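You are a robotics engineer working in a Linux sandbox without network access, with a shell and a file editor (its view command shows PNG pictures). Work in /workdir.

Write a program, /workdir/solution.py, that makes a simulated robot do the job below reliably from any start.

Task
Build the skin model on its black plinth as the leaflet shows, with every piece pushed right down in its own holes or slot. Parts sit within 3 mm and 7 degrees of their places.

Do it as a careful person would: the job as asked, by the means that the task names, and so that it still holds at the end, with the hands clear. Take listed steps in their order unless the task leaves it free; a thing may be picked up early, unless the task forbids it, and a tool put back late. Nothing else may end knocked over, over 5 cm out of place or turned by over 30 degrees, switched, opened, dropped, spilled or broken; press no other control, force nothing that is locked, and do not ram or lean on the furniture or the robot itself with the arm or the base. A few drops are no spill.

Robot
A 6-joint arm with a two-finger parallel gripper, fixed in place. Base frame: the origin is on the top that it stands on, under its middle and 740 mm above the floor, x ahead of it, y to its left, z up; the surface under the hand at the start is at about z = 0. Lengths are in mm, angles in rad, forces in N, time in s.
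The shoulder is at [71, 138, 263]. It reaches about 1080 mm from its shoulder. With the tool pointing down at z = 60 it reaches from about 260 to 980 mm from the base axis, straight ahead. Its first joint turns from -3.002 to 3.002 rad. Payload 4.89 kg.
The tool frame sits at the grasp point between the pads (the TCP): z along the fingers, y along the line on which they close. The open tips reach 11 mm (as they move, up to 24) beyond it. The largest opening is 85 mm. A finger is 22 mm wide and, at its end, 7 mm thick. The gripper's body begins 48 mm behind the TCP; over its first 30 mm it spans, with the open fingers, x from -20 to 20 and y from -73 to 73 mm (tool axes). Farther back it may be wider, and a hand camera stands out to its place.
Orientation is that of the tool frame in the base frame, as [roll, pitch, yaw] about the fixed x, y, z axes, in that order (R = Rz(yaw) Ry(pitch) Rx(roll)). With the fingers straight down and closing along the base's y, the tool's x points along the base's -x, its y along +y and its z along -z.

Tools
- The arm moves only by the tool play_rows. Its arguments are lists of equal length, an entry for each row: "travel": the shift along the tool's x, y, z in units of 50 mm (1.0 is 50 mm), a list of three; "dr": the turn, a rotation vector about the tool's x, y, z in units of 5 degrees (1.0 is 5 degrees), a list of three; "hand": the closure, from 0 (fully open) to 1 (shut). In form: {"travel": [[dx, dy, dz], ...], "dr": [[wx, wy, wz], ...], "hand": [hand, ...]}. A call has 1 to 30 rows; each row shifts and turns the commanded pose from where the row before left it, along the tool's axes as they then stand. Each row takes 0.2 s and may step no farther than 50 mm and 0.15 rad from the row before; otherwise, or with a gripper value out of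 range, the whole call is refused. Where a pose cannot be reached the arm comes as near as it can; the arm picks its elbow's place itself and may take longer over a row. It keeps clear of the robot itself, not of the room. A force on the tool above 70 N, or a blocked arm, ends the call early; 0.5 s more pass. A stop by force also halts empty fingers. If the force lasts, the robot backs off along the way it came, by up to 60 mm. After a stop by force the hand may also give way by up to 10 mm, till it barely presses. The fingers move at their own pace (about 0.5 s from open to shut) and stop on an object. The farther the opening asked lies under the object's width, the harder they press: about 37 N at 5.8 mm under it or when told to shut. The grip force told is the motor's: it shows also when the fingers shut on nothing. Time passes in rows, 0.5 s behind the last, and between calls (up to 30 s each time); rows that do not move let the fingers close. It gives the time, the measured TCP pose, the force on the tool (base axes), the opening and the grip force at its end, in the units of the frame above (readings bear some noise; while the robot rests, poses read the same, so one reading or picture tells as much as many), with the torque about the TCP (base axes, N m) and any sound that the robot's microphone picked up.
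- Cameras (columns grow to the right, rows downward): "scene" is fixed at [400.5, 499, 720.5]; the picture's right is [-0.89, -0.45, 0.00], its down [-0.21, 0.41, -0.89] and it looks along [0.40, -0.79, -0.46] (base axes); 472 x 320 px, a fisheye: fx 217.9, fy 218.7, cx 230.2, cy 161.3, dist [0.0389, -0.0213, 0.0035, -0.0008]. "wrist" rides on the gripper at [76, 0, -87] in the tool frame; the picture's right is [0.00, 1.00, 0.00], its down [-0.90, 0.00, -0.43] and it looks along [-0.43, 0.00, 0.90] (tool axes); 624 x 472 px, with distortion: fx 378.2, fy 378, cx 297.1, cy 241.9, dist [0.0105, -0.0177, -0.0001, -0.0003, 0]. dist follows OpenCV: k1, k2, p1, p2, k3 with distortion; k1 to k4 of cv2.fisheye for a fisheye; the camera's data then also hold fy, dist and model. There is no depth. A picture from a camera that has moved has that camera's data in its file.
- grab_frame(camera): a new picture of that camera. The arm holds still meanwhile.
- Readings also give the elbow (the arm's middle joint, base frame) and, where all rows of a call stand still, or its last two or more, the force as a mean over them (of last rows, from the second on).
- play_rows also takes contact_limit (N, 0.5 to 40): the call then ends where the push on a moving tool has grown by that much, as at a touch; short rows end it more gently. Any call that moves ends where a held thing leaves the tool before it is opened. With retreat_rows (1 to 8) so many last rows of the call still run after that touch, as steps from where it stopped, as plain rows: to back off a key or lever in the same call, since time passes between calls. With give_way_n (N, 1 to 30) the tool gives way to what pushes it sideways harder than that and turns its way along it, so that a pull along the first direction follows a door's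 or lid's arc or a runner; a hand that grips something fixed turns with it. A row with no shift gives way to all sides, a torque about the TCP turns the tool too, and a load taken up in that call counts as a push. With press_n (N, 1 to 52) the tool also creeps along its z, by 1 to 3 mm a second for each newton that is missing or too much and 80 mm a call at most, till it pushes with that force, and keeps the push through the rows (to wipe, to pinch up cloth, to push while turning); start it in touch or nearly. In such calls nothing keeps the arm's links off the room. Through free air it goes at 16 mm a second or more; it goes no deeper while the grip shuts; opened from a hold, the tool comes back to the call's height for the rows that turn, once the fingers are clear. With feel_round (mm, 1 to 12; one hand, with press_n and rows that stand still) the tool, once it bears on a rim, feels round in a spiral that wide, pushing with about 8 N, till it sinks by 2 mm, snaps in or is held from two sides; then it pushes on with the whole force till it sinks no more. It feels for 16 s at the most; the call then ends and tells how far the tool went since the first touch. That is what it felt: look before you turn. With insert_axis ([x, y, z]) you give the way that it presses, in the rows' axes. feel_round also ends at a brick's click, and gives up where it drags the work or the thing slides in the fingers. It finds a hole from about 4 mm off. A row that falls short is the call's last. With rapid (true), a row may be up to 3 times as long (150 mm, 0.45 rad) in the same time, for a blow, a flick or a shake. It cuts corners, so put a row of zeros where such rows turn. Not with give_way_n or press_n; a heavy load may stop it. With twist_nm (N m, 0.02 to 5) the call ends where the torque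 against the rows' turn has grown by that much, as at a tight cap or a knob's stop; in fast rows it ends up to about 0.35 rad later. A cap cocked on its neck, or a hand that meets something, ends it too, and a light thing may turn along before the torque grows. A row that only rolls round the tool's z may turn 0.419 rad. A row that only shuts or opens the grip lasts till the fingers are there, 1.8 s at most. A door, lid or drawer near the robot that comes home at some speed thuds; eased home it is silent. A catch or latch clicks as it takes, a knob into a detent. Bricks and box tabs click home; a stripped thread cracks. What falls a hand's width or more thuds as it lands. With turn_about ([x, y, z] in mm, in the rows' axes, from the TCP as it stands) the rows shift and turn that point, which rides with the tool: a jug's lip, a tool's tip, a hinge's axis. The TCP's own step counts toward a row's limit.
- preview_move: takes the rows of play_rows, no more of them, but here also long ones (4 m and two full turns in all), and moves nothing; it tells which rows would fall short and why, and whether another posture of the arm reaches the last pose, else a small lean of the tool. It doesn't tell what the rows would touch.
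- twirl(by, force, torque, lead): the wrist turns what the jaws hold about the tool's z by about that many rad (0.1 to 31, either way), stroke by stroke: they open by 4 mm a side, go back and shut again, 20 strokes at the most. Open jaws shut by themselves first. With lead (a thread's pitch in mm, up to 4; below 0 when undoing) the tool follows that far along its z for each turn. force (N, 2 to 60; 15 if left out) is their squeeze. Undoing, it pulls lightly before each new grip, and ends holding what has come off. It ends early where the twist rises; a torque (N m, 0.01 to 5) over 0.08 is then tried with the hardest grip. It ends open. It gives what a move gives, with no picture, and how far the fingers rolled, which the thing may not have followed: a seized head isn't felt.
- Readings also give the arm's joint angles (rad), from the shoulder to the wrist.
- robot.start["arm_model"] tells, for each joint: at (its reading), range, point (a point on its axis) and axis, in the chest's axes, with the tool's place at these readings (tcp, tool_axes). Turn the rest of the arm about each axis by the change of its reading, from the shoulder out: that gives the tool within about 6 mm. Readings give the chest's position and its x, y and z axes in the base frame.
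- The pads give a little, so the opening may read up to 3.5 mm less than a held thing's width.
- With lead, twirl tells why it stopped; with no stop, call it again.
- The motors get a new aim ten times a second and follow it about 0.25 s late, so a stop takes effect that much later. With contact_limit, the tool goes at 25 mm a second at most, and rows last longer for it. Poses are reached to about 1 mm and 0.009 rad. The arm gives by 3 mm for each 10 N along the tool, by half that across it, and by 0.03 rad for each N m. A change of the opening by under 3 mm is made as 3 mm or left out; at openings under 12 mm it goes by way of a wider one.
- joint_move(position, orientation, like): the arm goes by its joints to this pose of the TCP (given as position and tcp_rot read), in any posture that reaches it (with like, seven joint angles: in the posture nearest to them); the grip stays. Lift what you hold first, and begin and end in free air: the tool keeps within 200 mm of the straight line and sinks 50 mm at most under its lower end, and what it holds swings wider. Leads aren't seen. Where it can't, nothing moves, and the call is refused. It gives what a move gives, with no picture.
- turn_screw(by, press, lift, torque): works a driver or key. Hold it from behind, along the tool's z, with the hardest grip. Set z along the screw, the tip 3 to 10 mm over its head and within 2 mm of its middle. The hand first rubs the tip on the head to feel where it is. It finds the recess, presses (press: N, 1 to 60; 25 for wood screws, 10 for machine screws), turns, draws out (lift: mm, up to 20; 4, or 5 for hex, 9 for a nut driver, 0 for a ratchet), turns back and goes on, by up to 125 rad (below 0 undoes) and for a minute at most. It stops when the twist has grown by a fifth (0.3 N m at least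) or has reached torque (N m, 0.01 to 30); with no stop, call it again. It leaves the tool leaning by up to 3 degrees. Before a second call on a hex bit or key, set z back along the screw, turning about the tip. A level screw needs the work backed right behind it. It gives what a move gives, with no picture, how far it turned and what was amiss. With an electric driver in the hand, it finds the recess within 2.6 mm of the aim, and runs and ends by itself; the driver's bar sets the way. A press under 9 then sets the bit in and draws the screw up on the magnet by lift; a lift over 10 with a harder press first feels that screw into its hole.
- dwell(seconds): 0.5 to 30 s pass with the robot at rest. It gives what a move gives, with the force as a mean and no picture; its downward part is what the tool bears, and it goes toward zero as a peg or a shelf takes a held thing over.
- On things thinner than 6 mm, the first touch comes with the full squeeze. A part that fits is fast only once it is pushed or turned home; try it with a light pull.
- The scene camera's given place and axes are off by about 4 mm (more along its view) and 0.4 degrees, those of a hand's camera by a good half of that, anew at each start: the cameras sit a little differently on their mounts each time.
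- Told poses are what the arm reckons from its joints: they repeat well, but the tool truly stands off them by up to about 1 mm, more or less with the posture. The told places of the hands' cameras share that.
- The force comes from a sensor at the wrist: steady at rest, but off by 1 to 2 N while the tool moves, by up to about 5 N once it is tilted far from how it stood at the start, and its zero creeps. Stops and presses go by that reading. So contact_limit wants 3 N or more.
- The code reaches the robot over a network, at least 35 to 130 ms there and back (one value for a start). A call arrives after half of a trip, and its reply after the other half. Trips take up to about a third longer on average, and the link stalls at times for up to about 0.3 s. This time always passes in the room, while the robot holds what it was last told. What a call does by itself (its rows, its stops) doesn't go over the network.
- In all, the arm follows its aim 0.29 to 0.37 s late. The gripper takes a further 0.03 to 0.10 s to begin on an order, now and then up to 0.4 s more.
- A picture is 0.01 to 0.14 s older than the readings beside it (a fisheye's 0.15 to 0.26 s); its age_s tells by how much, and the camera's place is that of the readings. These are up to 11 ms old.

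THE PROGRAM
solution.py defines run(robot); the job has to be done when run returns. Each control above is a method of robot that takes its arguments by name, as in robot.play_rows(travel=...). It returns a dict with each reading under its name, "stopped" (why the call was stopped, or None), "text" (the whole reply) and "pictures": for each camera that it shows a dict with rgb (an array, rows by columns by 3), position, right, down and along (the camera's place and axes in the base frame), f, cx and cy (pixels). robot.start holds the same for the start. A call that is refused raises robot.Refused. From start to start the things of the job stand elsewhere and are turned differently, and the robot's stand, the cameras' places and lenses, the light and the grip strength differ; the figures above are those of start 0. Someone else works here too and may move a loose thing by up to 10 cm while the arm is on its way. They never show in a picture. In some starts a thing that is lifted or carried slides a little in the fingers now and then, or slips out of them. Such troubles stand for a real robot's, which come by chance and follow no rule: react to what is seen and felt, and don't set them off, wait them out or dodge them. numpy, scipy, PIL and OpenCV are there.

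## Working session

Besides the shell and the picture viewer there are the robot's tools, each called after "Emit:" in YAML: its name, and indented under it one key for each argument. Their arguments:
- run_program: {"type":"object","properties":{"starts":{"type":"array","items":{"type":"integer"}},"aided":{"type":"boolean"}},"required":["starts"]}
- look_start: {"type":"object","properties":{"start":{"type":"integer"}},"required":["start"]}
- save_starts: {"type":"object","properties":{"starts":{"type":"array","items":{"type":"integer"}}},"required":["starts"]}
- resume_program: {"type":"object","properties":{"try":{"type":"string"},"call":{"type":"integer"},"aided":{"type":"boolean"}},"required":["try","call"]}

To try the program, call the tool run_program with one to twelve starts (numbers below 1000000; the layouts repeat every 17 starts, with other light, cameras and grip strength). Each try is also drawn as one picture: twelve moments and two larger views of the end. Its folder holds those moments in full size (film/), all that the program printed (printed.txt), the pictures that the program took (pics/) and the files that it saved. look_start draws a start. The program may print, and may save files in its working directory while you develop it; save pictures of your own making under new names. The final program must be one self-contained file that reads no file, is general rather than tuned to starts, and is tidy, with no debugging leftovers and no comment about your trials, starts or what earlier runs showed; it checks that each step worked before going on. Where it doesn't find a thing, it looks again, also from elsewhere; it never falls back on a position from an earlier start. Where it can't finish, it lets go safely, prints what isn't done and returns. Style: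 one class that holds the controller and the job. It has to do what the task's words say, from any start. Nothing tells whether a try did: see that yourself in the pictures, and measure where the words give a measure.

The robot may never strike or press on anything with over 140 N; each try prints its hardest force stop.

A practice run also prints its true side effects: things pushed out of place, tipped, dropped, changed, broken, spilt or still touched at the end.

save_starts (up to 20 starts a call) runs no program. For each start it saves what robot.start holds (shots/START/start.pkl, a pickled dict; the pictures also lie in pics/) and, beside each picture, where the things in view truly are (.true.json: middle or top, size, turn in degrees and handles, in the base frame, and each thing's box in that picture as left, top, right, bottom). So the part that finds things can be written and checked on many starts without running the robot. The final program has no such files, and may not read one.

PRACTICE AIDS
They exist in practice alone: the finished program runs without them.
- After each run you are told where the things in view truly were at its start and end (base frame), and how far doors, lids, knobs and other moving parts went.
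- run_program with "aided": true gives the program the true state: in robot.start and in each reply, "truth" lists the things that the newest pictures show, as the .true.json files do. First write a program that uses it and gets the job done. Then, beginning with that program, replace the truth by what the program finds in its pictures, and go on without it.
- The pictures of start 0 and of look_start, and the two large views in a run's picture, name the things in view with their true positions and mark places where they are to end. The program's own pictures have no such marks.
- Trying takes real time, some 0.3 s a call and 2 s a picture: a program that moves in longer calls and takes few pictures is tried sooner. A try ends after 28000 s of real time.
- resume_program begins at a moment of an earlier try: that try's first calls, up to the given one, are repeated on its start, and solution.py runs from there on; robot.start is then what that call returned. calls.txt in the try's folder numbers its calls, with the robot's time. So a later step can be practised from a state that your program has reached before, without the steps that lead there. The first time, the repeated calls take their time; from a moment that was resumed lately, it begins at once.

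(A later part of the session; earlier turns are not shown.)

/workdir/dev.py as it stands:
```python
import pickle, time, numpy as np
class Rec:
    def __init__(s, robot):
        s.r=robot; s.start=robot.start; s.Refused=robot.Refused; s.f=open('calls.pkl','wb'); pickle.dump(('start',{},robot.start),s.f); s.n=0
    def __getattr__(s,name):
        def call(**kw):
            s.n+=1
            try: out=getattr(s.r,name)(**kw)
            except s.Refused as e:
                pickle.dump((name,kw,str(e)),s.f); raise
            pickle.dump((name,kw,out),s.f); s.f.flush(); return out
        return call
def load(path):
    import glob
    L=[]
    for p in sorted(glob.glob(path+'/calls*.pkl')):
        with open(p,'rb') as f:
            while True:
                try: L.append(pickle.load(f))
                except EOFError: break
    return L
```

```bash
cd /workdir && cat src/c_arm.py src/d_vision.py
```

```text
# ---------------------------------------------------------------- the arm

ROOT = np.array([60.0, 0.0, 263.0])
SIDE, UPPER, FORE, WRIST, HAND = 135.0, 425.0, 392.0, 100.0, 242.0
JOINT_LOW = np.array([-2.3, -1.5, 0.22, -1.05, 0.35, -2.98])
JOINT_HIGH = np.array([2.0, 1.85, 2.75, 4.65, 2.8, 2.98])
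OPEN = 85.0
CAMERA_PLACE = np.array([76.0, 0.0, -87.0])
SHOULDER = rod(0, 105, -105, 105, 60, turn(X, 90))


def spare_travel(joints):
    """How far the joints are from their ends, and the upper arm from leaning back into the robot's body."""
    leaning = joints[..., 1] - np.interp(joints[..., 0], (0.2, 0.45, 1.2, 2.0), (-1.0, -0.38, -0.25, 0.02))
    return np.minimum(np.minimum(joints - JOINT_LOW, JOINT_HIGH - joints).min(-1), 3 * leaning)


def joints_for(tools):
    """Joint angles (elbow up) for a stack of tool poses, and whether each is reached."""
    x, z = tools[..., :3, 0], tools[..., :3, 2]
    centre = tools[..., :3, 3] - HAND * z - ROOT
    radius = np.maximum(np.hypot(centre[..., 0], centre[..., 1]), SIDE)
    base = np.arctan2(centre[..., 1], centre[..., 0]) - np.arcsin(SIDE / radius)
    out = np.stack([np.cos(base), np.sin(base), 0 * base], -1)
    side = np.cross(Z, out)
    back = unit(np.cross(side, z))
    wrist = centre + WRIST * back
    ahead, up = np.sum(wrist * out, -1), wrist[..., 2]
    elbow = np.arccos(np.clip((ahead ** 2 + up ** 2 - UPPER ** 2 - FORE ** 2) / (2 * UPPER * FORE), -1, 1))
    shoulder = np.arctan2(ahead, up) - np.arctan2(FORE * np.sin(elbow), UPPER + FORE * np.cos(elbow))
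    pitch = shoulder + elbow - np.arctan2(back[..., 2], -np.sum(back * out, -1))
    lean = np.arccos(np.clip(np.sum(side * z, -1), -1, 1))
    roll = np.arctan2(np.sum(np.cross(back, x) * z, -1), np.sum(back * x, -1))
    joints = np.stack([base, shoulder, elbow, (pitch + 1.35) % (2 * np.pi) - 1.35, lean, roll], -1)
    return joints, (spare_travel(joints) > 0) & (radius > SIDE + 60)


def arm_at(joints):
    """Tool poses, and spheres (centres, radii) round the links, for a stack of joint angles."""
    base, shoulder, elbow, pitch, lean, roll = (joints[:, k, None] for k in range(6))
    out = np.cos(base) * X + np.sin(base) * Y
    side = np.cross(Z, out)
    bend = ROOT + UPPER * (np.sin(shoulder) * out + np.cos(shoulder) * Z)
    wrist = bend + FORE * (np.sin(shoulder + elbow) * out + np.cos(shoulder + elbow) * Z)
    back = -np.cos(shoulder + elbow - pitch) * out + np.sin(shoulder + elbow - pitch) * Z
    centre = wrist + SIDE * side - WRIST * back
    z = np.cos(lean) * side + np.sin(lean) * np.cross(back, side)
    x = np.cos(roll) * back + np.sin(roll) * np.cross(z, back)
    tools = np.tile(np.eye(4), (len(joints), 1, 1))
    tools[:, :3] = np.stack([x, np.cross(z, x), z, centre + HAND * z], -1)
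    links = [(ROOT + (bend - ROOT) / 5 + SIDE * side, bend + SIDE * side, 10, 52),
             (bend - 10 * side, bend + 160 * side, 4, 62), (bend, wrist, 10, 46),
             (wrist - 25 * side, wrist + 100 * side, 4, 45), (centre + 125 * back, centre, 4, 45),
             (centre - 25 * z, centre + 115 * z, 6, 42)]
    centres = np.stack([a + (b - a) * k / (count - 1) for a, b, count, _ in links for k in range(count)], 1)
    return tools, centres, np.array([radius for _, _, count, radius in links for _ in range(count)], float)


def tip_reach(gap):
    """How far the finger tips stand beyond the TCP at an opening."""
    return np.sqrt(57.15 ** 2 - (gap / 2 - 6) ** 2) - 32.3


@lru_cache(64)
def hand_spheres(gap):
    """Spheres (centres, radii) in the tool frame round the fingers, their links, the body and the camera."""
    pad, tip = gap / 2, tip_reach(gap)
    finger = [(x, pad + y, tip - z, 1) for x in (-10, -5, 0, 5, 10) for y in (1, 6) for z in (1, 5)]
    finger += [(x, pad + 3.5, tip - z, 3.5) for x in (-7.5, 7.5) for z in range(9, 38, 5)]
    finger += [(x, pad + 6, tip - z, 6) for x in (-3.5, 3.5) for z in range(14, 40, 6)]
    knee = np.array([pad + 24.5, tip - 50])
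    knuckle = np.array([55 + 9 * gap / OPEN, -65 - 20 * (gap / OPEN) ** 2])
    hinge = np.array([pad + 7.5, tip - 44])
    for a, b, count, half_width, radius in ((hinge, knee, 3, 7, 7.5), (knee, knuckle, 6, 7, 9),
                                           (hinge, np.array([13, -77]), 4, 12, 7.5)):
        finger += [(x, *(a + (b - a) * k / (count - 1)), radius)
                   for k in range(count) for x in (-half_width, half_width)]
    finger += [(0, 12, -68, 21), (0, 32, -82, 21)]
    body = [(0, 0, -122, 41), (-45, 10, -92, 19), (-45, -10, -92, 19), (-45, 0, -110, 21),
            (48, 0, -116, 12), (80, 8, -99, 21), (80, -8, -99, 21)]
    spheres = np.vstack([finger, np.array(finger) * (1, -1, 1, 1), body])
    return spheres[:, :3], spheres[:, 3]


def hand_outline(gap):
    """Convex blocks, in the tool frame, that cover the fingers as the wrist camera sees them."""
    pad, tip = gap / 2, tip_reach(gap)
    profiles = [(10, [(pad, tip - 1), (pad + 6, tip - 1), (pad + 12, tip - 10), (pad + 12, tip - 45), (pad, tip - 45)]),
                (15, [(pad + 1, tip - 38), (pad + 30, tip - 42), (75, -75), (pad + 1, -75)])]
    return [np.array([(x, sign * y, z) for x in (-half, half) for y, z in profile])
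            for half, profile in profiles for sign in (1, -1)]


# ---------------------------------------------------------------- pictures

# Hue (degrees), saturation and value ranges of the materials.
COLOURS = {
    "red": ((-9, 10), (0.5, 2), (0.25, 2)), "blue": ((207, 252), (0.4, 2), (0.1, 2)),
    "green": ((85, 145), (0.35, 2), (0.08, 2)), "purple": ((248, 300), (0.33, 2), (0.1, 2)),
    "orange": ((16, 44), (0.66, 2), (0.35, 2)), "brown": ((0, 27), (0.33, 2), (0.05, 0.68)),
    "hair": ((0, 32), (0.4, 2), (0.04, 0.48)), "teal": ((170, 198), (0.35, 2), (0.15, 2)),
    "yellow": ((46, 68), (0.26, 2), (0.3, 2)), "pink": ((-35, 9), (0.08, 0.65), (0.35, 2)),
    "beige": ((17, 75), (-1, 0.65), (0.62, 2)), "root": ((-360, 360), (-1, 0.36), (0.35, 2)),
    "white": ((-360, 360), (-1, 0.2), (0.45, 2)), "grey": ((-360, 360), (-1, 0.27), (-1, 0.72))}
GLARING = {"pink": ((-75, 12), (0, 0.2), (0.88, 2))}
SHADED = {"beige": ((17, 52), (0.07, 0.8), (0.15, 2)), "yellow": ((36, 50), (0.58, 2), (0.15, 0.85)),
          "green": ((60, 90), (0.45, 2), (0.08, 0.7)), "pink": ((-25, 20), (0.35, 2), (0.1, 0.8)),
          "red": ((5, 32), (0.75, 2), (0.15, 0.75)), "blue": ((170, 260), (0.12, 2), (0.05, 0.5))}


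def make_view(picture, tool, gap, mount):
    """A wrist picture with its camera; mount corrects the camera's told place."""
    axes = Rotation.from_matrix(np.array([picture[key] for key in ("right", "down", "along")]).T).as_matrix()
    told = pose(picture["position"], axes)
    return Record(rgb=np.array(picture["rgb"], np.uint8), told=told, camera=told @ mount, tool=tool, gap=gap,
                  focal=np.array([picture["f"], picture["fy"]]), centre=np.array([picture["cx"], picture["cy"]]),
                  radial=np.array(picture["dist"], float)[:2], maps={}, load=[])


def smooth(view):
    """The picture without its grain, from 0 to 1."""
    if "smooth" not in view.maps:
        view.maps["smooth"] = cv2.GaussianBlur(view.rgb.astype(np.float32) / 255, (0, 0), 0.7)
    return view.maps["smooth"]


def project(view, points):
    """Pixels of points in the base frame; those behind or far beside the camera land outside the picture."""
    local = (points - view.camera[:3, 3]) @ view.camera[:3, :3]
    plane = local[..., :2] / np.maximum(local[..., 2:], 1.0)
    square = np.minimum(np.sum(plane ** 2, -1, keepdims=True), 1.5)
    return view.centre + view.focal * plane * (1 + view.radial[0] * square + view.radial[1] * square ** 2)


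def sample(image, pixels):
    pixels = np.clip(pixels, -9, 9999).astype(np.float32)
    return cv2.remap(image, pixels[..., 0], pixels[..., 1], cv2.INTER_LINEAR)


def membership(hsv, ranges):
    middle = sum(ranges[0]) / 2
    channels = ((hsv[..., 0] - middle + 180) % 360 - 180 + middle, hsv[..., 1], hsv[..., 2])
    return np.prod([np.clip(np.minimum(channel - low, high - channel) / soft + 0.5, 0, 1)
                    for channel, (low, high), soft in zip(channels, ranges, (8, 0.12, 0.06))], 0)


def colour_map(view, colour, sides=False):
    """How much each pixel looks like a material's lit top or, with sides, like any part of it, from 0 to 1."""
    if (colour, sides) not in view.maps:
        red = smooth(view)[..., 0]
        if colour in ("light", "shade"):
            result = red if colour == "light" else 1 - red
        elif colour in ("hole", "glint"):
            kind = cv2.MORPH_BLACKHAT if colour == "hole" else cv2.MORPH_TOPHAT
            spots = np.clip(cv2.morphologyEx(red, kind, np.ones((19, 19))) / 0.4, 0, 1)
            result = cv2.dilate(spots, np.ones((5, 5)))
        else:
            hsv = cv2.cvtColor(smooth(view), cv2.COLOR_RGB2HSV)
            tables = [table for table in (COLOURS, GLARING, SHADED if sides else {}) if colour in table]
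            result = np.max([membership(hsv, table[colour]) for table in tables], 0)
            if colour == "beige" and not sides:
                result *= np.clip((0.6 - hsv[..., 1]) / 0.4, 0, 1)
            if colour == "hair" and not sides:
                result = cv2.morphologyEx(result, cv2.MORPH_CLOSE, np.ones((5, 5)))
        view.maps[colour, sides] = np.ascontiguousarray(result, np.float32)
    return view.maps[colour, sides]


def blank_out(mask, view, points, margin):
    hull = cv2.convexHull(np.clip(project(view, points), -9999, 9999).astype(np.int32))
    cv2.fillConvexPoly(mask, hull, 0)
    cv2.polylines(mask, [hull], True, 0, 2 * margin + 1)


def open_map(view):
    """1 where the picture shows the room, 0 on the fingers and at its edge."""
    if "open" not in view.maps:
        mask = np.zeros(view.rgb.shape[:2], np.float32)
        mask[5:-5, 5:-5] = 1
        for block in hand_outline(view.gap):
            blank_out(mask, view, carry(view.tool, block), 10 if np.allclose(view.camera, view.told) else 3)
        view.maps["open"] = mask
    return view.maps["open"]


def edge_points(view, form, frame, blockers):
    """Points on the shape's visible outlines, with their outward picture normals and outline numbers."""
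    eye, found, hulls = view.camera[:3, 3], [], {}
    for number, part in enumerate(form.outlines):
        points = carry(frame, part.points)
        depth = (points - eye) @ view.camera[:3, 2]
        if depth.max() < 30:
            continue
        if part.face is not None:
            normal = frame[:3, :3] @ part.face
            if unit(eye - points.mean(0)) @ normal < 0.25 or (part.colour == "any" and normal[2] < 0.5):
                continue
        points = points[depth > 10]
        pixels = project(view, points)
        ring = cv2.convexHull(pixels.astype(np.float32), clockwise=False, returnPoints=False).ravel()
        if len(ring) < 3:
            continue
        following = np.roll(ring, -1)
        sides = pixels[following] - pixels[ring]
        lengths = np.maximum(np.linalg.norm(sides, axis=1), 1e-6)
        normals = sides[:, ::-1] * (1, -1) / lengths[:, None]
        ends = np.cumsum(lengths)
        count = int(np.clip(ends[-1] / 3, 10, 90) * np.clip(ends[-1] / 900, 1, 8))
        along = (np.arange(count) + 0.5) * ends[-1] / count
        side = np.searchsorted(ends, along)
        share = (1 - (ends[side] - along) / lengths[side])[:, None]
        near, far = (1 - share) / depth[depth > 10][ring[side], None], share / depth[depth > 10][following[side], None]
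        found.append(((points[ring[side]] * near + points[following[side]] * far) / (near + far), normals[side],
                      np.full(count, number)))
        if part.joined:
            hulls[number] = (normals, np.sum(normals * pixels[ring], 1))
    if not found:
        return np.zeros((0, 3)), np.zeros((0, 2)), np.zeros(0, int)
    points, normals, numbers = (np.concatenate(column) for column in zip(*found))
    pixels = project(view, points)
    keep = sample(open_map(view), pixels[None])[0] > 0.99
    for number, (planes, offsets) in hulls.items():
        keep &= (numbers == number) | ((pixels @ planes.T - offsets).max(1) > 1.5)
    keep[keep] = in_sight(eye, points[keep], blockers + view.load)
    return points[keep], normals[keep], numbers[keep]


def edge_offsets(view, form, pixels, normals, numbers, reach):
    """How far along each normal the shape's edge lies in the picture, and whether one was found."""
    steps = np.arange(-reach - 2.5, reach + 2.6, 0.5)
    tracks = pixels[:, None] + normals[:, None] * steps[:, None]
    profile = sample(smooth(view), tracks)
    slope = np.linalg.norm(profile[:, 2:] - profile[:, :-2], axis=-1)
    member = np.ones(tracks.shape[:2], np.float32)
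    colours = np.array([part.colour for part in form.outlines])[numbers]
    for colour in set(colours) - {"any"}:
        member[colours == colour] = sample(colour_map(view, colour, True), tracks[colours == colour])
    if form.kind in ("plug", "vessel", "hair"):
        member = np.maximum(member, np.clip(1.1 - 5 * profile.max(-1), 0, 0.5))
    inside, outside = (member[:, :-10] + member[:, 2:-8]) / 2, (member[:, 8:-2] + member[:, 10:]) / 2
    contrast = inside - outside
    if form.grips and form.kind != "leaflet":
        change = np.linalg.norm(profile[:, 2:-8] - profile[:, 8:-2], axis=-1)
        contrast = np.where((colours == "shade")[:, None], contrast, np.maximum(contrast, inside * change))
    middle = slope[:, 4:-4]
    peak = (middle >= slope[:, 3:-5]) & (middle >= slope[:, 5:-3]) & (middle > 0.02) & (contrast > 0.12)
    peak &= sample(open_map(view), tracks[:, 5:-5]) > 0.99
    score = peak * np.sqrt(middle) * contrast / (1 + (steps[5:-5] / reach) ** 2)
    rows, best = np.arange(len(pixels)), score.argmax(1)
    before, at, after = (slope[rows, best + 4 + k] for k in (-1, 0, 1))
    fine = 0.25 * (after - before) / np.maximum(2 * at - before - after, 1e-6)
    return steps[best + 5] + np.clip(fine, -0.3, 0.3), score.max(1) > 0


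def edge_equations(view, form, frame, blockers, reach):
    """Weighted rows for a small move of the shape and of the camera, and counts of matched and visible edge."""
    points, normals, numbers = edge_points(view, form, frame, blockers)
    if len(points) < 6:
        return np.zeros((0, 6)), np.zeros((0, 6)), np.zeros(0), 0.0, 0.0
    offsets, found = edge_offsets(view, form, project(view, points), normals, numbers, reach)
    local = (points - view.camera[:3, 3]) @ view.camera[:3, :3]
    pull = np.c_[normals, -np.sum(normals * local[:, :2], 1) / local[:, 2]] * view.focal[0] / local[:, 2:]
    world = pull @ view.camera[:3, :3].T
    by_shape = np.c_[world, np.cross(points - carry(frame, form.middle), world)]
    by_camera = -np.c_[pull, np.cross(local, pull)]
    weight = np.array([part.weight for part in form.outlines])[numbers]
    root = np.sqrt(found * weight / (1 + (offsets / (0.3 * reach)) ** 2) / (0.25 + len(points) / 150))
    matched = np.sum(found / (1 + (offsets / np.hypot(1.2, 0.5 * view.focal[0] / local[:, 2])) ** 4))
    return by_shape * root[:, None], by_camera * root[:, None], offsets * root, matched, float(len(points))


def prior_equations(form, frame, expected, spread, axes):
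    """Rows that hold a pose near the expected one; spread is in mm and degrees, along and about axes."""
    rows = np.kron(np.eye(2), axes.T) / np.r_[spread[:3], np.radians(spread[3:])][:, None]
    return rows, rows @ np.r_[carry(expected, form.middle) - carry(frame, form.middle), twist(frame, expected)]


def fit(form, frame, views, blockers, spread, reaches=(8, 5, 3, 2, 2), axes=np.eye(3), expected=None):
    """Fits a shape's pose to the pictures. Gives the pose, the share of its edge that matches, and how much is seen."""
    expected = frame if expected is None else expected
    for reach in reaches:
        rows, values = prior_equations(form, frame, expected, spread, axes)
        edges = [edge_equations(view, form, frame, blockers, reach) for view in views]
        rows, values = np.vstack([rows] + [e[0] for e in edges]), np.concatenate([values] + [e[2] for e in edges])
        step = np.linalg.solve(rows.T @ rows, rows.T @ values)
        frame = stepped(frame, step[:3], step[3:], carry(frame, form.middle))
    seen = sum(e[4] for e in edges)
    return Record(pose=frame, match=sum(e[3] for e in edges) / max(seen, 1), seen=seen,
                  matches=[e[3] / max(e[4], 1) for e in edges], counts=[e[4] for e in edges])


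def evidence(result):
    """By how much a fit's matched edge outweighs its unmatched edge."""
    return result.seen * (result.match - 0.45)


def table_map(views, colour, grid, covers):
    """Mean colour membership, over the views that show them, of a grid of points."""
    total, count = np.zeros(grid.shape[:2], np.float32), np.zeros(grid.shape[:2], np.float32)
    for view in views:
        mask = open_map(view).copy()
        for points in covers:
            if np.min((points - view.camera[:3, 3]) @ view.camera[:3, 2]) > -100:
                blank_out(mask, view, points, 4)
        pixels = project(view, grid)
        shown = sample(mask, pixels)
        total += shown * sample(colour_map(view, colour), pixels)
        count += shown
    return total / np.maximum(count, 0.8)


def spot(form, views, centre, radius, covers, floors, count):
    """Best places (score, pose) for a shape's probes on the table within a square round centre."""
    cell = 2.5 if form.small else 4.0
    pad = int(max(np.linalg.norm(points[:, :2], axis=1).max() for _, points, _ in form.probes) / cell) + 2
    size = 2 * int(radius / cell) + 1
    ticks = (np.arange(size + 2 * pad) - size // 2 - pad) * cell
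    grid = np.stack(np.meshgrid(centre[0] + ticks, centre[1] + ticks, [0.0], indexing="ij"), -1)[:, :, 0]
    options = list(product(floors, [0] if form.kind in ("plug", "vessel", "tab") else range(0, 360, 5)))
    maps, best, choice = {}, np.full((size, size), -9, np.float32), np.zeros((size, size), int)
    for number, (z, yaw) in enumerate(options):
        score = np.zeros_like(best)
        for colour, points, weight in form.probes:
            key = (colour, z + points[0, 2])
            if key not in maps:
                maps[key] = table_map(views, colour, grid + key[1] * Z, covers)
            cells = np.rint((points @ turn(Z, yaw).T)[:, :2] / cell).astype(int) + pad
            score += sum(maps[key][i:i + size, j:j + size] for i, j in cells) * np.float32(weight / len(points))
        choice[score > best] = number
        best = np.maximum(best, score)
    places = []
    for _ in range(count):
        i, j = np.unravel_index(best.argmax(), best.shape)
        z, yaw = options[choice[i, j]]
        places.append((float(best[i, j]), flat(*grid[i + pad, j + pad, :2], z, yaw)))
        cv2.circle(best, (int(j), int(i)), int(35 / cell), -9, -1)
    return places


def blob(form, views, middle, covers):
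    """The middle and the long axis of the volume near a point that has the shape's colour in the pictures."""
    reach = form.size.max() / 2 + 8
    ticks = np.linspace(-reach, reach, 41)
    ball = np.stack(np.meshgrid(ticks, ticks, ticks), -1).reshape(-1, 41 * 41, 3)
    for _ in range(3):
        share = table_map(views, form.colour, middle + ball, covers)
        share *= (np.linalg.norm(ball, axis=-1) < reach) & (ball[..., 2] + middle[2] > 0)
        weights = np.maximum(share - 0.72 * share.max(), 1e-9)
        middle = middle + np.tensordot(weights, ball, 2) / weights.sum()
    return middle, np.linalg.eigh(np.cov(ball.reshape(-1, 3).T, aweights=weights.ravel()))[1][:, -1]


def scallop_balance(frame, views, blockers):
    """Above zero if the pictures show the scallops on the epidermis's sides along its lower edge, where they belong."""
    along, heights, balance = np.arange(-44, 44.1, 0.5), np.arange(-1, 16), 0.0
    between_hairs = np.abs(along[:, None] - (-27, 0, 27)).min(1) > 4.5
    for view, side in product(views, (-1, 1)):
        eye = view.camera[:3, 3]
        points = carry(frame, [[(x, 28.2 * side, z) for x in along] for z in heights])
        if side * unit(eye - frame[:3, 3]) @ frame[:3, 1] > 0.5:
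            pixels = project(view, points)
            shown = sample(open_map(view), pixels) * in_sight(eye, points, blockers) * between_hairs
            tone = np.log(sample(smooth(view), pixels)[..., 1] + 0.02)
            ripple = np.abs((np.gradient(tone, axis=1) * shown) @ np.exp(2j * np.pi * along / 9.5))
            balance += np.mean(ripple * np.clip(7 - heights, -2, 2))
    return balance


RESTS = {"plug": (0, 90, 180), "vessel": (0, 81), "hair": (90,), "tab": (0, 90), "layer": (0, 90, -90, 180)}
ON_END = [turn(Z, yaw) @ turn(Y, pitch) for pitch in (90, -90) for yaw in range(0, 360, 30)]


def resting_axes(form, long_axis=X):
    """Ways in which a piece may stand, lean or lie; a layer lies along x, a hair along the long axis."""
    if form.kind == "layer":
        leans = [(0, 0), (12, 0), (-12, 0), (25, 0), (-25, 0), (0, 20), (0, -20)]
        return [turn(Y, pitch) @ turn(X, roll + extra) @ turn(Z, yaw)
                for (pitch, extra), roll, yaw in product(leans, range(0, 360, 90), (0, 180))]
    if form.kind == "hair":
        return [Rotation.align_vectors([sign * long_axis], [Z])[0].as_matrix() for sign in (1, -1)]
    if form.kind == "vessel":
        return [turn(Z, yaw) @ turn(Y, tilt) for tilt in (0, 35, -35, 81, -81, 120, -120) for yaw in range(0, 180, 30)]
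    tilts = (35, 90, 140) if form.kind == "plug" else (0, 60, 90, 120)
    leaning = [turn(Z, yaw) @ turn(X, tilt) for tilt in tilts for yaw in range(0, 360, 30)]
    return leaning + [turn(X, tilt) for tilt in (0, 180) if form.kind == "plug"]
```

```bash
cd /workdir && cat src/e_planning.py; cat trailer.py; cat off.py
```

```text
# ---------------------------------------------------------------- planning
# A room holds the solids to keep clear of, the span that the base may turn in, the fingers' gap,
# and the points of the load in the tool frame.

TABLE = box(0, 0, -100, 0, 4000, 4000)
STAND = [box(0, -40, 66, 102, 310, 350), rod(0, 0, 0, 66, 125)]
FURNITURE = [TABLE] + STAND
COLUMN = rod(ROOT[0], ROOT[1], 100, 340, 80)
NO_LOAD = np.zeros((0, 3))
PLAY = 6.0
TRAVEL_HEIGHT = 150.0


def grasps_of(form):
    """Tool poses in a thing's own frame, with the width that each grips and its cost."""
    tools, widths, costs = [], [], []
    for style in form.grips:
        centres, radii = hand_spheres(style.width + 1)
        for (x, z), tilt, depth, shift in style.ways:
            axes = turn(Y, tilt) @ DOWN
            tip = np.array([x, 0, z]) + axes @ (shift, 0, depth)
            local = (style.contact - tip) @ axes
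            touched = local[(np.abs(local[:, 0]) <= 10) & (local[:, 2] <= -1.2) & (local[:, 2] >= -34)]
            firmness = np.sqrt(touched.var(0).sum()) if len(touched) > 3 else 0.0
            tool = style.frame @ pose(tip - tip_reach(style.width) * axes[:, 2], axes)
            if firmness > 1.1 and clearance(carry(tool, centres), radii, form.solids, 1.0).min() > 0:
                tools.append(tool)
                widths.append(style.width)
                costs.append(style.cost + 6 / firmness + (touched[:, 0].mean() / 8) ** 2
                             + (7 / touched[:, 2].min()) ** 2)
    return Record(tools=np.array(tools), widths=np.array(widths, float), costs=np.array(costs))


def shun(grasps, number):
    """Makes a grasp that has failed, and those like it, dearer."""
    unlike = (grasps.tools - grasps.tools[number])[:, :3] / (0.4, 0.4, 0.4, 5)
    grasps.costs += 2 * np.exp(-np.sum(unlike ** 2, (1, 2)))


def base_span(points, base):
    """The span round a base angle in which the shoulder's housing keeps clear of some points."""
    angles = np.arange(JOINT_LOW[0], JOINT_HIGH[0], 0.02)
    local = (points - ROOT) @ Rotation.from_rotvec(angles[:, None] * Z).as_matrix()
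    blocked = angles[clearance(local, 0, [SHOULDER]).min(1) < 7]
    free = np.setdiff1d(angles, blocked)
    inside = free[np.abs(free - base).argmin()]
    low, high = blocked[blocked < inside].max(initial=-np.pi), blocked[blocked > inside].min(initial=np.pi)
    return min(low, base - 0.01), max(high, base + 0.01)


def margins(tools, room):
    """Free distance round the finger tips, the rest of the hand with its load, and the arm's links."""
    joints, reached = joints_for(tools)
    reached &= (joints[:, 0] > room.span[0]) & (joints[:, 0] < room.span[1])
    result = np.full((3, len(tools)), -np.inf)
    if reached.any():
        centres, radii = hand_spheres(room.gap)
        tips = centres[:, 2] > -22
        body, sizes = np.vstack([centres[~tips], room.load]), np.r_[radii[~tips], np.zeros(len(room.load))]
        tools, solids = tools[reached], room.solids + [COLUMN]
        result[:, reached] = [clearance(carry(tools, centres[tips]), radii[tips], solids, 16.0).min(-1),
                              clearance(carry(tools, body), sizes, solids, 20.0).min(-1),
                              clearance(*arm_at(joints[reached])[1:], room.solids, 30.0).min(-1)]
    return result


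def shortfall(margin, least, wanted):
    """A cost that is zero where there is the wanted margin, one at the least, and infinite below."""
    return np.where(margin < least, np.inf, (np.maximum(wanted - margin, 0) / (wanted - least)) ** 2)


def lean_cost(tools):
    lean = angle_between(tools[..., :3, 2], -Z)
    return np.where(lean > 72, np.inf, (lean / 40) ** 2)


def strain(tools, room):
    """How awkward each tool pose is; infinite where it is out of reach or something is in the way."""
    joints = joints_for(tools)[0]
    tips, body, links = margins(tools, room)
    spare = np.minimum(spare_travel(joints), 3 * np.minimum(joints[:, 0] - room.span[0], room.span[1] - joints[:, 0]))
    return (4 * shortfall(tips, 0.2, 3.5) + 4 * shortfall(body, 2, 14) + 4 * shortfall(links, 6, 30)
            + 2 * shortfall(spare, 0.04, 0.4))


def end_costs(tools, rises, room):
    """Cost of each tool pose as one end of a transfer, which the hand reaches and leaves vertically."""
    cost = lean_cost(tools) + (angle_between(tools[:, :3, :3] @ unit(CAMERA_PLACE - 30 * Z), Z) / 75) ** 4
    worst = np.zeros(len(tools))
    for rise in rises:
        left = np.isfinite(cost + worst)
        worst[left] = np.maximum(worst[left], strain(moved(tools[left], rise * Z), room))
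    return cost + worst


def plan_transfer(form, grasps, source, target, room, limit=np.inf):
    """The best grasp, as a tool pose in the thing's frame for each end, to take it from source to target."""
    spins = np.array([flat(0, 0, 0, 360 * k / form.symmetry) for k in range(form.symmetry)])
    spun = spins @ grasps.tools[:, None]
    ends = [(source @ spun, (0, 20, 60)), (target @ spun, (0, form.entry / 2, form.entry + 25))]
    bound = grasps.costs + sum(lean_cost(tools).min(1) for tools, _ in ends)
    best, batch = None, max(10, 240 // form.symmetry)
    for width in np.unique(grasps.widths):
        opened = changed(room, gap=width + PLAY)
        order = [k for k in np.argsort(bound) if grasps.widths[k] == width]
        for first in range(0, len(order), batch):
            chosen, costs = np.array(order[first:first + batch]), []
            chosen = chosen[bound[chosen] < limit - 0.3]
            for tools, rises in ends:
                costs.append(end_costs(tools[chosen].reshape(-1, 4, 4), rises, opened).reshape(-1, form.symmetry))
                possible = np.isfinite(costs[-1]).any(1)
                chosen, costs = chosen[possible], [cost[possible] for cost in costs]
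            totals = grasps.costs[chosen] + costs[0].min(1) + costs[1].min(1)
            if totals.min(initial=np.inf) < limit:
                k, limit = totals.argmin(), totals.min()
                best = Record(cost=limit, width=width, number=chosen[k], pick=spun[chosen[k], costs[0][k].argmin()],
                              place=spun[chosen[k], costs[1][k].argmin()])
    return best


def plan_delivery(form, grasps, source, target, room, limit=np.inf):
    """A transfer that ends at the target or, where the fingers would be in the way, a short drop above it."""
    for drop in (0, 3, 6):
        plan = plan_transfer(form, grasps, source, moved(target, drop * Z), room, limit - drop)
        if plan:
            return changed(plan, cost=plan.cost + drop, drop=drop)
    return None


def leaning_axes(leans, turns):
    """Tool axes that point down or lean from that by some angles, each at some turns round the vertical."""
    tilts = [np.eye(3)] + [turn(turn(Z, yaw) @ X, lean) for lean in leans for yaw in range(0, 360, 45)]
    return np.array([tilt @ turn(Z, 360 * k / turns) @ DOWN for tilt in tilts for k in range(turns)])


def plan_drag(points, room):
    """The tool pose with the shut tips on top of a thing's points, and the shift that takes it into the open.

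    The thing is kept among the others, as only there the table is sure to be under it.
    """
    floor, ceiling, middle = points[:, 2].min(), points[:, 2].max(), points.mean(0)
    walls = [solid for solid in room.solids if corners(solid)[:, 2].max() > floor + 4]
    spread = np.vstack([corners(solid) for solid in room.solids[len(FURNITURE):]])
    among = cv2.convexHull(spread[:, :2].astype(np.float32))
    lengths = np.arange(0, 81, 5)
    shifts = np.array([[turn(Z, yaw) @ X * length for length in lengths] for yaw in range(0, 360, 15)])
    inside = np.array([[cv2.pointPolygonTest(among, place[:2].tolist(), True) for place in row] for row in middle + shifts])
    gaps = clearance(points + shifts[:, :, None], 0, walls, 18.0).min(-1)
    headroom = clearance(middle + 70 * Z + shifts, 0, walls, 90.0)
    passable = (np.minimum.accumulate(gaps, 1) > min(gaps[0, 0], 0) - 1) & (inside > min(inside[0, 0], -20) - 1)
    gains = np.where(passable & (lengths >= 15), gaps + headroom / 4 - lengths / 10, -np.inf)
    shift = shifts[np.unravel_index(gains.argmax(), gains.shape)]
    axes = leaning_axes((15, 30), 12)
    tools = np.tile(np.eye(4), (len(axes), 1, 1))
    tools[:, :3, :3] = axes
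    tools[:, :3, 3] = points[points[:, 2] > ceiling - 5].mean(0) - tip_reach(0) * axes[:, :, 2]
    tools[:, 2, 3] += ceiling - carry(tools, hand_spheres(0)[0])[..., 2].min(1) + 1
    shut = changed(room, gap=0)
    costs = end_costs(tools, (0, 30), shut) + end_costs(moved(tools, shift), (0, 30), shut)
    return (tools[costs.argmin()], shift) if np.isfinite(costs.min() - gains.max()) else (None, None)


def lowest_point(tool, room):
    centres, radii = hand_spheres(room.gap)
    return min(np.min(carry(tool, centres)[:, 2] - radii), carry(tool, room.load)[:, 2].min(initial=np.inf))


def path_margin(path, room):
    """The least free distance along a path of tool poses."""
    tools = np.array(path)
    if np.abs(np.diff(joints_for(tools)[0], axis=0)).max(initial=0) > 0.5:
        return -np.inf
    return margins(tools, room).min()


def way_up(start, height, room):
    """Poses from start up to where the hand and its load are above a height, and by how much the way is too tight."""
    rise = height - lowest_point(start, room)
    if rise <= 0:
        return [start], 0.0
    wanted = min(path_margin([start], room) - 1, 8.0)
    pulls = [pull * unit((ROOT - start[:3, 3]) * (1, 1, 0)) for pull in (0, 30, 70, 130, -50)]
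    steps = [0 * X] + [turn(Z, yaw) @ X * size for size in (45, 100) for yaw in range(0, 360, 45)]
    best, most = [start], -np.inf
    for step, pull in product(steps, pulls):
        corners_passed = [start, moved(start, step), moved(start, step + pull + rise * Z)]
        margin = path_margin([start] + paced(corners_passed, 15), room)
        if margin > most + 0.5:
            best, most = corners_passed, margin
        if margin >= wanted:
            break
    return best, max(wanted - most, 0.0) if most > min(wanted, 1.5) - 1 else np.inf


def plan_route(start, goal, room):
    """Legs, each a list of poses, that lead up from start, across by the joints and down to goal."""
    best, least = None, np.inf
    for height in TRAVEL_HEIGHT + np.array([0, 50, 120, 220]):
        (up, tight_up), (down, tight_down) = way_up(start, height, room), way_up(goal, height, room)
        first, last = joints_for(np.array([up[-1], down[-1]]))[0]
        for bow in (0, 0.25, 0.5):
            count = int(np.max(np.abs(last - first) / (0.025, 0.025, 0.03, 0.045, 0.045, 0.065)) + 80 * bow) + 2
            stretch = bow * np.sin(np.linspace(0, np.pi, count))[:, None] * (0, 1, -1, 0, 0, 0)
            across = list(arm_at(np.linspace(first, last, count) + stretch)[0])
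            margin = path_margin(across, room)
            if np.isfinite(margin):
                break
        sag = height - 30 - min(lowest_point(tool, room) for tool in across[::5])
        tight = tight_up + tight_down + max(15 - margin, 0) + max(sag, 0) / 20
        if margin > 2 and tight < least:
            best, least = [[tool] for tool in up[1:]] + [across] + [[tool] for tool in down[-2::-1]], tight
        if least == 0:
            break
    return best


def plan_views(points, distance, slant, current, earlier, blockers, room):
    """Tool poses, best first, from which the wrist camera sees the points, unlike the earlier tool poses."""
    target = points.mean(0)
    axes = np.tile(leaning_axes((18, 36), 15), (4, 1, 1))
    ranges = np.repeat([1.0, 1.25, 1.6, 2.0], len(axes) // 4)
    sights = axes @ unit(np.array([-0.25, 0, 1]))
    eyes = target - sights * distance * ranges[:, None]
    tools = np.tile(np.eye(4), (len(axes), 1, 1))
    tools[:, :3, :3], tools[:, :3, 3] = axes, eyes - axes @ CAMERA_PLACE
    joints, usable = joints_for(tools)
    usable &= (tools[:, 2, 3] > 135) & (joints[:, 0] > room.span[0]) & (joints[:, 0] < room.span[1])
    tools, joints, sights, eyes, ranges = (a[usable] for a in (tools, joints, sights, eyes, ranges))
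    cost = 4 * (ranges - 1) + ((angle_between(sights, -Z) - slant) / 20) ** 2
    cost += np.abs(joints - joints_for(current[None])[0]) @ (0.4, 0.4, 0.4, 0.4, 0.4, 0.25)
    for tool in earlier:
        cost += 4 * np.exp(-(angle_between(sights, target - carry(tool, CAMERA_PLACE)) / 32) ** 2)
        cost += np.exp(-(angle_between(tools[:, :3, 0], tool[:3, 0]) / 45) ** 2)
    cost += 8 * (1 - in_sight(eyes[:, None], points[None, ::len(points) // 12 + 1], blockers).mean(1))
    order = np.argsort(cost)[:200]
    cost = cost[order] + 2 * strain(tools[order], room)
    return [tools[order[k]] for k in np.argsort(cost)[:6] if np.isfinite(cost[k])]




# ======== DEV
import pickle as _pk, time as _tm, traceback as _tb
np.set_printoptions(suppress=True,linewidth=200,precision=2)
_TT={}; _LOG=None; _T0=_tm.time(); _B=SkinModelBuilder; _R=[None]; _N0=[0]; _ST={}; _HOOK=[None]
def _log(*a):
    print(f"[{getattr(_R[0],'n',0)}]",*a,file=_LOG,flush=True)
def _d(T,form=None):
    p=T[:3,3] if form is None else carry(T,form.middle)
    return f"{np.round(p,1)} yaw {heading(T):.1f} tilt {angle_between(T[:3,2],Z):.1f}"
def _e(A,B):
    D=inverse(A)@B; return f"d{np.round(D[:3,3],2)} r{np.round(np.degrees(twist(np.eye(4),D)),2)}"
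class _Rec:
    def __init__(s, robot):
        s.r=robot; s.start=robot.start; s.Refused=robot.Refused; s.k=0; s.f=open('calls00.pkl','wb'); _pk.dump(('start',{},robot.start),s.f); s.n=_N0[0]; s.last=robot.start; s.truth=None
    def __getattr__(s,name):
        def call(**kw):
            s.n+=1; t=_tm.time()
            if s.f.tell()>25e6: s.k+=1; s.f=open(f'calls{s.k:02d}.pkl','wb')
            try: out=getattr(s.r,name)(**kw)
            except s.Refused as e:
                _pk.dump((name,kw,str(e)),s.f); raise
            _pk.dump((name,kw,out),s.f); s.f.flush(); _TT[name]=_TT.get(name,0)+_tm.time()-t
            if name=='grab_frame': s.truth=out.get('truth')
            if name=='play_rows':
                prev=s.last; s.last=out
                if 'short' in out['text'] or 'near as' in out['text']: _log('   TEXT',[l[:200] for l in out['text'].split('\n') if 'short' in l or 'near as' in l])
                if out['stopped'] or 'press_n' in kw: _log('   rows',{k:v for k,v in kw.items() if k not in('travel','dr','hand','insert_axis')},'z',out['position'][2],'F',out['contact_force'],'gap',out['finger_gap'],'|',(out['stopped'] or '')[11:50],np.round(np.array(out['position'])-prev['position'],1))
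            return out
        return call
def _wrap(name,fmt):
    f=getattr(_B,name,None)
    if f is None: return
    def g(self,*a,**k):
        before=dict(self.poses); held=self.held and Record(**vars(self.held)); t=_tm.time()
        out=f(self,*a,**k)
        try:
            m=fmt(self,a,out,before,held)
            if m is not None: _log(name,m,f'({_tm.time()-t:.0f}s)' if _tm.time()-t>3 else '')
        except Exception as e: _log(name,'fmt',repr(e))
        return out
    setattr(_B,name,g)
_fit=fit; _last=[]
def fit(*a,**k):
    r=_fit(*a,**k); _last.append(r); del _last[:-12]; return r
def _m(k=1): return ' '.join(f"m{np.round(r.matches,2)} n{np.array(r.counts,int)}" for r in _last[-k:])
_wrap('search',lambda s,a,o,b,h:f"{a[0]} {o} {_d(s.poses[a[0]],s.shapes[a[0]]) if o else ''} best {max([r.match for r in _last[-6:]],default=0):.2f}")
_wrap('calibrate',lambda s,a,o,b,h:_e(np.eye(4),s.mount))
_wrap('confirm',lambda s,a,o,b,h:f"{a[0]} {o} v{len(s.views)-1} {_d(s.poses[a[0]],s.shapes[a[0]])} {_e(b[a[0]],s.poses[a[0]])} {_m()}")
_wrap('check_hold',lambda s,a,o,b,h:f"{h.name} {_te(h.name,s.shapes[h.name],s.tool@h.pose)} -> {_te(h.name,s.shapes[h.name],s.tool@s.held.pose)} v{len(s.views)-1} gap {s.gap} k {_last[-11 if s.shapes[h.name].kind=='vessel' else -3].match:.2f} s {max(r.match for r in _last[-2:]):.2f}")
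_wrap('settle',lambda s,a,o,b,h:f"{np.round(s.tool[:3,3]-a[0][:3,3],2)} {np.round(np.degrees(twist(a[0],s.tool)),2)}")
_wrap('weigh',lambda s,a,o,b,h:f"{o:.2f} over {o-h.pull:.2f}" if h else None)
_wrap('read_print',lambda s,a,o,b,h:_e(b[a[0]],s.poses[a[0]]))
_wrap('lower',lambda s,a,o,b,h:f"left {o:.1f} F {s.force}")
_wrap('grasp',lambda s,a,o,b,h:f"{a[0]} gap {s.gap} lean {angle_between(s.tool[:3,2],-Z):.0f} cost {a[1].cost:.1f} tool {_d(a[1].pick)}")
_wrap('release',lambda s,a,o,b,h:f"{h.name} {_e(s.seat(h.name)@h.spin,s.poses[h.name])}")
def _tr(name,near):
    ts=[t for t in (_R[0].truth or []) if name.split()[-1] in t['name'] and (name.split()[-1] in('hair','ending','mole','vein','artery') or name.split()[0]==[w for w in t['name'].split() if w!='model'][0])]
    return min(ts,key=lambda t:np.linalg.norm(t['centre']-near)) if ts else None
def _te(name,form,T):
    m=carry(T,form.middle); t=_tr(name,m)
    return '' if t is None else f"ERR {np.round(m-t['centre'],1)} tilt {angle_between(T[:3,2],Z):.0f}/{t['tilt']}"
_wrap('height_over_seat',lambda s,a,o,b,h:None if np.linalg.norm((b[a[0]]-s.seat(a[0]))[:2,3])>60 else f"{a[0]} {o:.1f} v{len(s.views)-1} m {[round(r.match,2) for r in _last[-3:]]} n {_last[-2].seen:.0f} mid {np.round(carry(inverse(s.seat(a[0]))@s.poses[a[0]],s.shapes[a[0]].middle)-s.shapes[a[0]].middle,1)} {_te(a[0],s.shapes[a[0]],s.poses[a[0]])} t={_R[0].last['time_s']} real {_tm.time()-_T0:.0f}")
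_wrap('leaflet_aside',lambda s,a,o,b,h:f"span {np.round(s.span(s.poses['leaflet']),2)} {None if o is None else _e(s.poses['leaflet'],o)}")
def print(*a,_p=print,**k):
    if 'file' not in k: _log('PRINT',*a)
    if 'file' in k or 'Trouble' not in a[0]: _p(*a,**k)
_att=_B.attempt
def _attempt(self,step,*a):
    if not self.held:
        _ST[_R[0].n]=dict(step=step.__name__+' '+' '.join(x for x in a if isinstance(x,str)),poses=dict(self.poses),mount=self.mount,built=list(self.built),lost=dict(self.lost),closure=self.closure,leaflet_home=self.leaflet_home); _pk.dump(_ST,open('states.pkl','wb'))
    return _att(self,step,*a)
_B.attempt=_attempt
def run(robot):
    global _LOG
    _LOG=open('dev.txt','w'); _R[0]=_Rec(robot); b=_B(_R[0])
    try: (_HOOK[0] or _B.build)(b)
    except Exception: _log(_tb.format_exc()); print(_tb.format_exc()[-400:])
    _log('END real',round(_tm.time()-_T0),'cpu',round(_tm.process_time()),{k:round(v) for k,v in _TT.items()},'robot',_R[0].last['time_s'],_tm.strftime('%H:%M:%S'))
    import resource; _log('RSS',resource.getrusage(0).ru_maxrss//1000)
    _pk.dump(dict(poses=b.poses,mount=b.mount,built=b.built),open('state.pkl','wb'))
    return b
from skin import *
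import pickle,time
from PIL import Image
np.set_printoptions(suppress=True,linewidth=200,precision=2)
def tool_of(l): return pose(l['position'],Rotation.from_euler('xyz',l['tcp_rot']).as_matrix())
def views_of(run,mount=np.eye(4)):
    log=pickle.load(open(f'/workdir/runs/{run}/log.pkl','rb'))
    return [make_view(l['pic'],tool_of(l['last']),l['last']['finger_gap'],mount) for l in log],log
def draw(view,items,scale=2,crop=None,size=110,blockers=()):
    im=cv2.resize((255*rgb_of(view)**0.75).astype(np.uint8),None,fx=scale,fy=scale,interpolation=cv2.INTER_CUBIC)
    e=cv2.resize(open_map(view),None,fx=scale,fy=scale); im[(e>.2)&(e<.8)]=(0,120,255)
    for form,T in items:
        P,n,k=edge_points(view,form,T,list(blockers))
        if len(P)<1: continue
        uv=project(view,P); off,ok=edge_offsets(view,form,uv,n,k,2)
        for u,o,g in zip(uv,off,ok): cv2.circle(im,tuple(np.round((u+.5)*scale-.5).astype(int).tolist()),1,(255,255,255) if g and abs(o)<1.4 else (255,0,255),-1)
    if crop is not None:
        c=(project(view,np.array(crop,float))*scale).astype(int); s=size*scale//2
        im=np.pad(im,((2*s,2*s),(2*s,2*s),(0,0))); c=np.clip(c,-s,[624*scale+s,472*scale+s])+2*s; im=im[c[1]-s:c[1]+s,c[0]-s:c[0]+s]
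    return im[::-1,::-1]
def sheet(L,cols,name='/workdir/v/a.png'):
    L=list(L)
    while len(L)%cols: L.append(L[0]*0)
    Image.fromarray(np.vstack([np.hstack(L[i:i+cols]) for i in range(0,len(L),cols)])).save(name)
def desc(form,T): return f"{np.round(carry(T,form.middle),1)} yaw {heading(T):.1f} tilt {angle_between(T[:3,2],Z):.1f}"
import json
def truth_of(s):
    out=[]
    for c in ('scene','wrist'):
        T=json.load(open(f'/workdir/shots/{s}/pics/000_{c}.true.json'))
        T=T if isinstance(T,list) else T['things']
        out+=[t for t in T if not any(o['name']==t['name'] and np.allclose(o['centre'],t['centre'],atol=3) for o in out)]
    return out
import dev
def run_views(run):
    L=dev.load('/workdir/runs/'+run); st=pickle.load(open(f'/workdir/runs/{run}/state.pkl','rb')); V=[]; last=L[0][2]
    for i,(n,kw,o) in enumerate(L):
        if n=='grab_frame':
            if kw['camera']=='wrist':
                v=make_view(o['pictures']['wrist'],tool_of(last),last['finger_gap'],st['mount']); v.call=i; v.truth=o.get('truth'); V.append(v)
        elif isinstance(o,dict) and 'position' in o: last=o
    return V,st,L
TN={'skin model plinth':'plinth','skin model leaflet':'leaflet','model artery':'artery','model vein':'vein','model mole':'mole','model oil gland':'oil gland','model sweat gland':'sweat gland','model nerve ending':'nerve ending','epidermis name tab':'epidermis tab','dermis name tab':'dermis tab','fat name tab':'fat tab'}
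def latest_truth(L,upto=None):
    T={}
    for n,kw,o in L[:upto]:
        if isinstance(o,dict) and o.get('truth') and n in('start','grab_frame'):
            hairs=[t for t in o['truth'] if t['name']=='model hair']
            for t in o['truth']:
                if t['name']!='model hair': T[TN.get(t['name'],t['name'])]=t
            if len(hairs)==3 or 'hairs' not in T: T['hairs']=hairs
    return T
def builder(run,upto=None):
    V,st,L=run_views(run)
    class R: start=L[0][2]
    b=SkinModelBuilder(R); b.views=[v for v in V if upto is None or v.call<=upto]; b.mount=st['mount']; b.poses=st['poses']; b.since={n:0 for n in b.poses}; b.built=st['built']
    return b,L
def stater(run,start=None):
    st=pickle.load(open(f'/workdir/runs/{run}/state.pkl','rb')); s=int(run.split('start')[1])%17
    class R: start=pickle.load(open(f'/workdir/shots/{s}/start.pkl','rb')); Refused=KeyError
    b=SkinModelBuilder(R); b.mount=st['mount']; b.poses=st['poses']; b.since={n:0 for n in b.poses}; b.built=st['built']
    return b
def plan_png(b,centre,size=260,extra=(),path='/workdir/v/a.png',px=640):
    im=np.full((px,px,3),255,np.uint8); k=px/size
    S=[(s,(0,0,0)) for s in b.solids()]+[(s,(255,0,0)) for s in extra]
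    for s,c in S:
        P=skin(s,6)[:,:2]-centre[:2]; uv=np.c_[px/2-P[:,1]*k,px/2-P[:,0]*k].astype(np.int32)
        cv2.polylines(im,[cv2.convexHull(uv)],True,c,1)
    for n in b.poses:
        p=b.middle(n)[:2]-centre[:2]; cv2.putText(im,n[:8],(int(px/2-p[1]*k),int(px/2-p[0]*k)),0,.4,(0,0,255))
    if path: Image.fromarray(im).save(path)
    return im
def crop(v,p,mm,px=300,gam=.75):
    p=np.array(p,float); c=project(v,p); k=v.focal[0]/((p-v.camera[:3,3])@v.camera[:3,2]); s=px/(mm*k)
    up=project(v,p+5*Z)-c; a=np.degrees(np.arctan2(up[0],-up[1]))
    M=cv2.getRotationMatrix2D(tuple(c.tolist()),a,s); M[:,2]+=px/2-c
    return cv2.warpAffine((255*rgb_of(v)**gam).astype(np.uint8),M,(px,px),flags=cv2.INTER_CUBIC),M
def rgb_of(v): return smooth(v)
def overlay(v,p,mm,form,T,blockers=(),px=300):
    im,M=crop(v,p,mm,px); P,n,k=edge_points(v,form,T,list(blockers))
    if len(P):
        uv=project(v,P); off,ok=edge_offsets(v,form,uv,n,k,2)
        for u,o,g in zip(uv,off,ok): cv2.circle(im,tuple(np.round(M@np.r_[u,1]).astype(int).tolist()),1,(255,255,255) if g and abs(o)<1.4 else (255,0,255),-1)
    return im
def frames(run):
    """(call, view, state) for each picture, with the state at the last attempt before it"""
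    L=dev.load('/workdir/runs/'+run); st=pickle.load(open(f'/workdir/runs/{run}/states.pkl','rb')); last=L[0][2]; out=[]
    mount=st[max(st)]['mount']
    for i,(n,kw,o) in enumerate(L):
        if n=='grab_frame':
            v=make_view(o['pictures']['wrist'],tool_of(last),last['finger_gap'],mount); v.call=i; v.truth=o.get('truth'); v.number=len(out); out.append(v)
        elif isinstance(o,dict) and 'position' in o: last=o
    return out,st,L[0][2]
def restore(st,call,start):
    class R: Refused=KeyError
    R.start=start; b=SkinModelBuilder(R); s=dict(st[max(c for c in st if c<=call)]); s.pop('step'); vars(b).update(s); b.poses=dict(b.poses); b.since=dict.fromkeys(b.poses,0); return b
```

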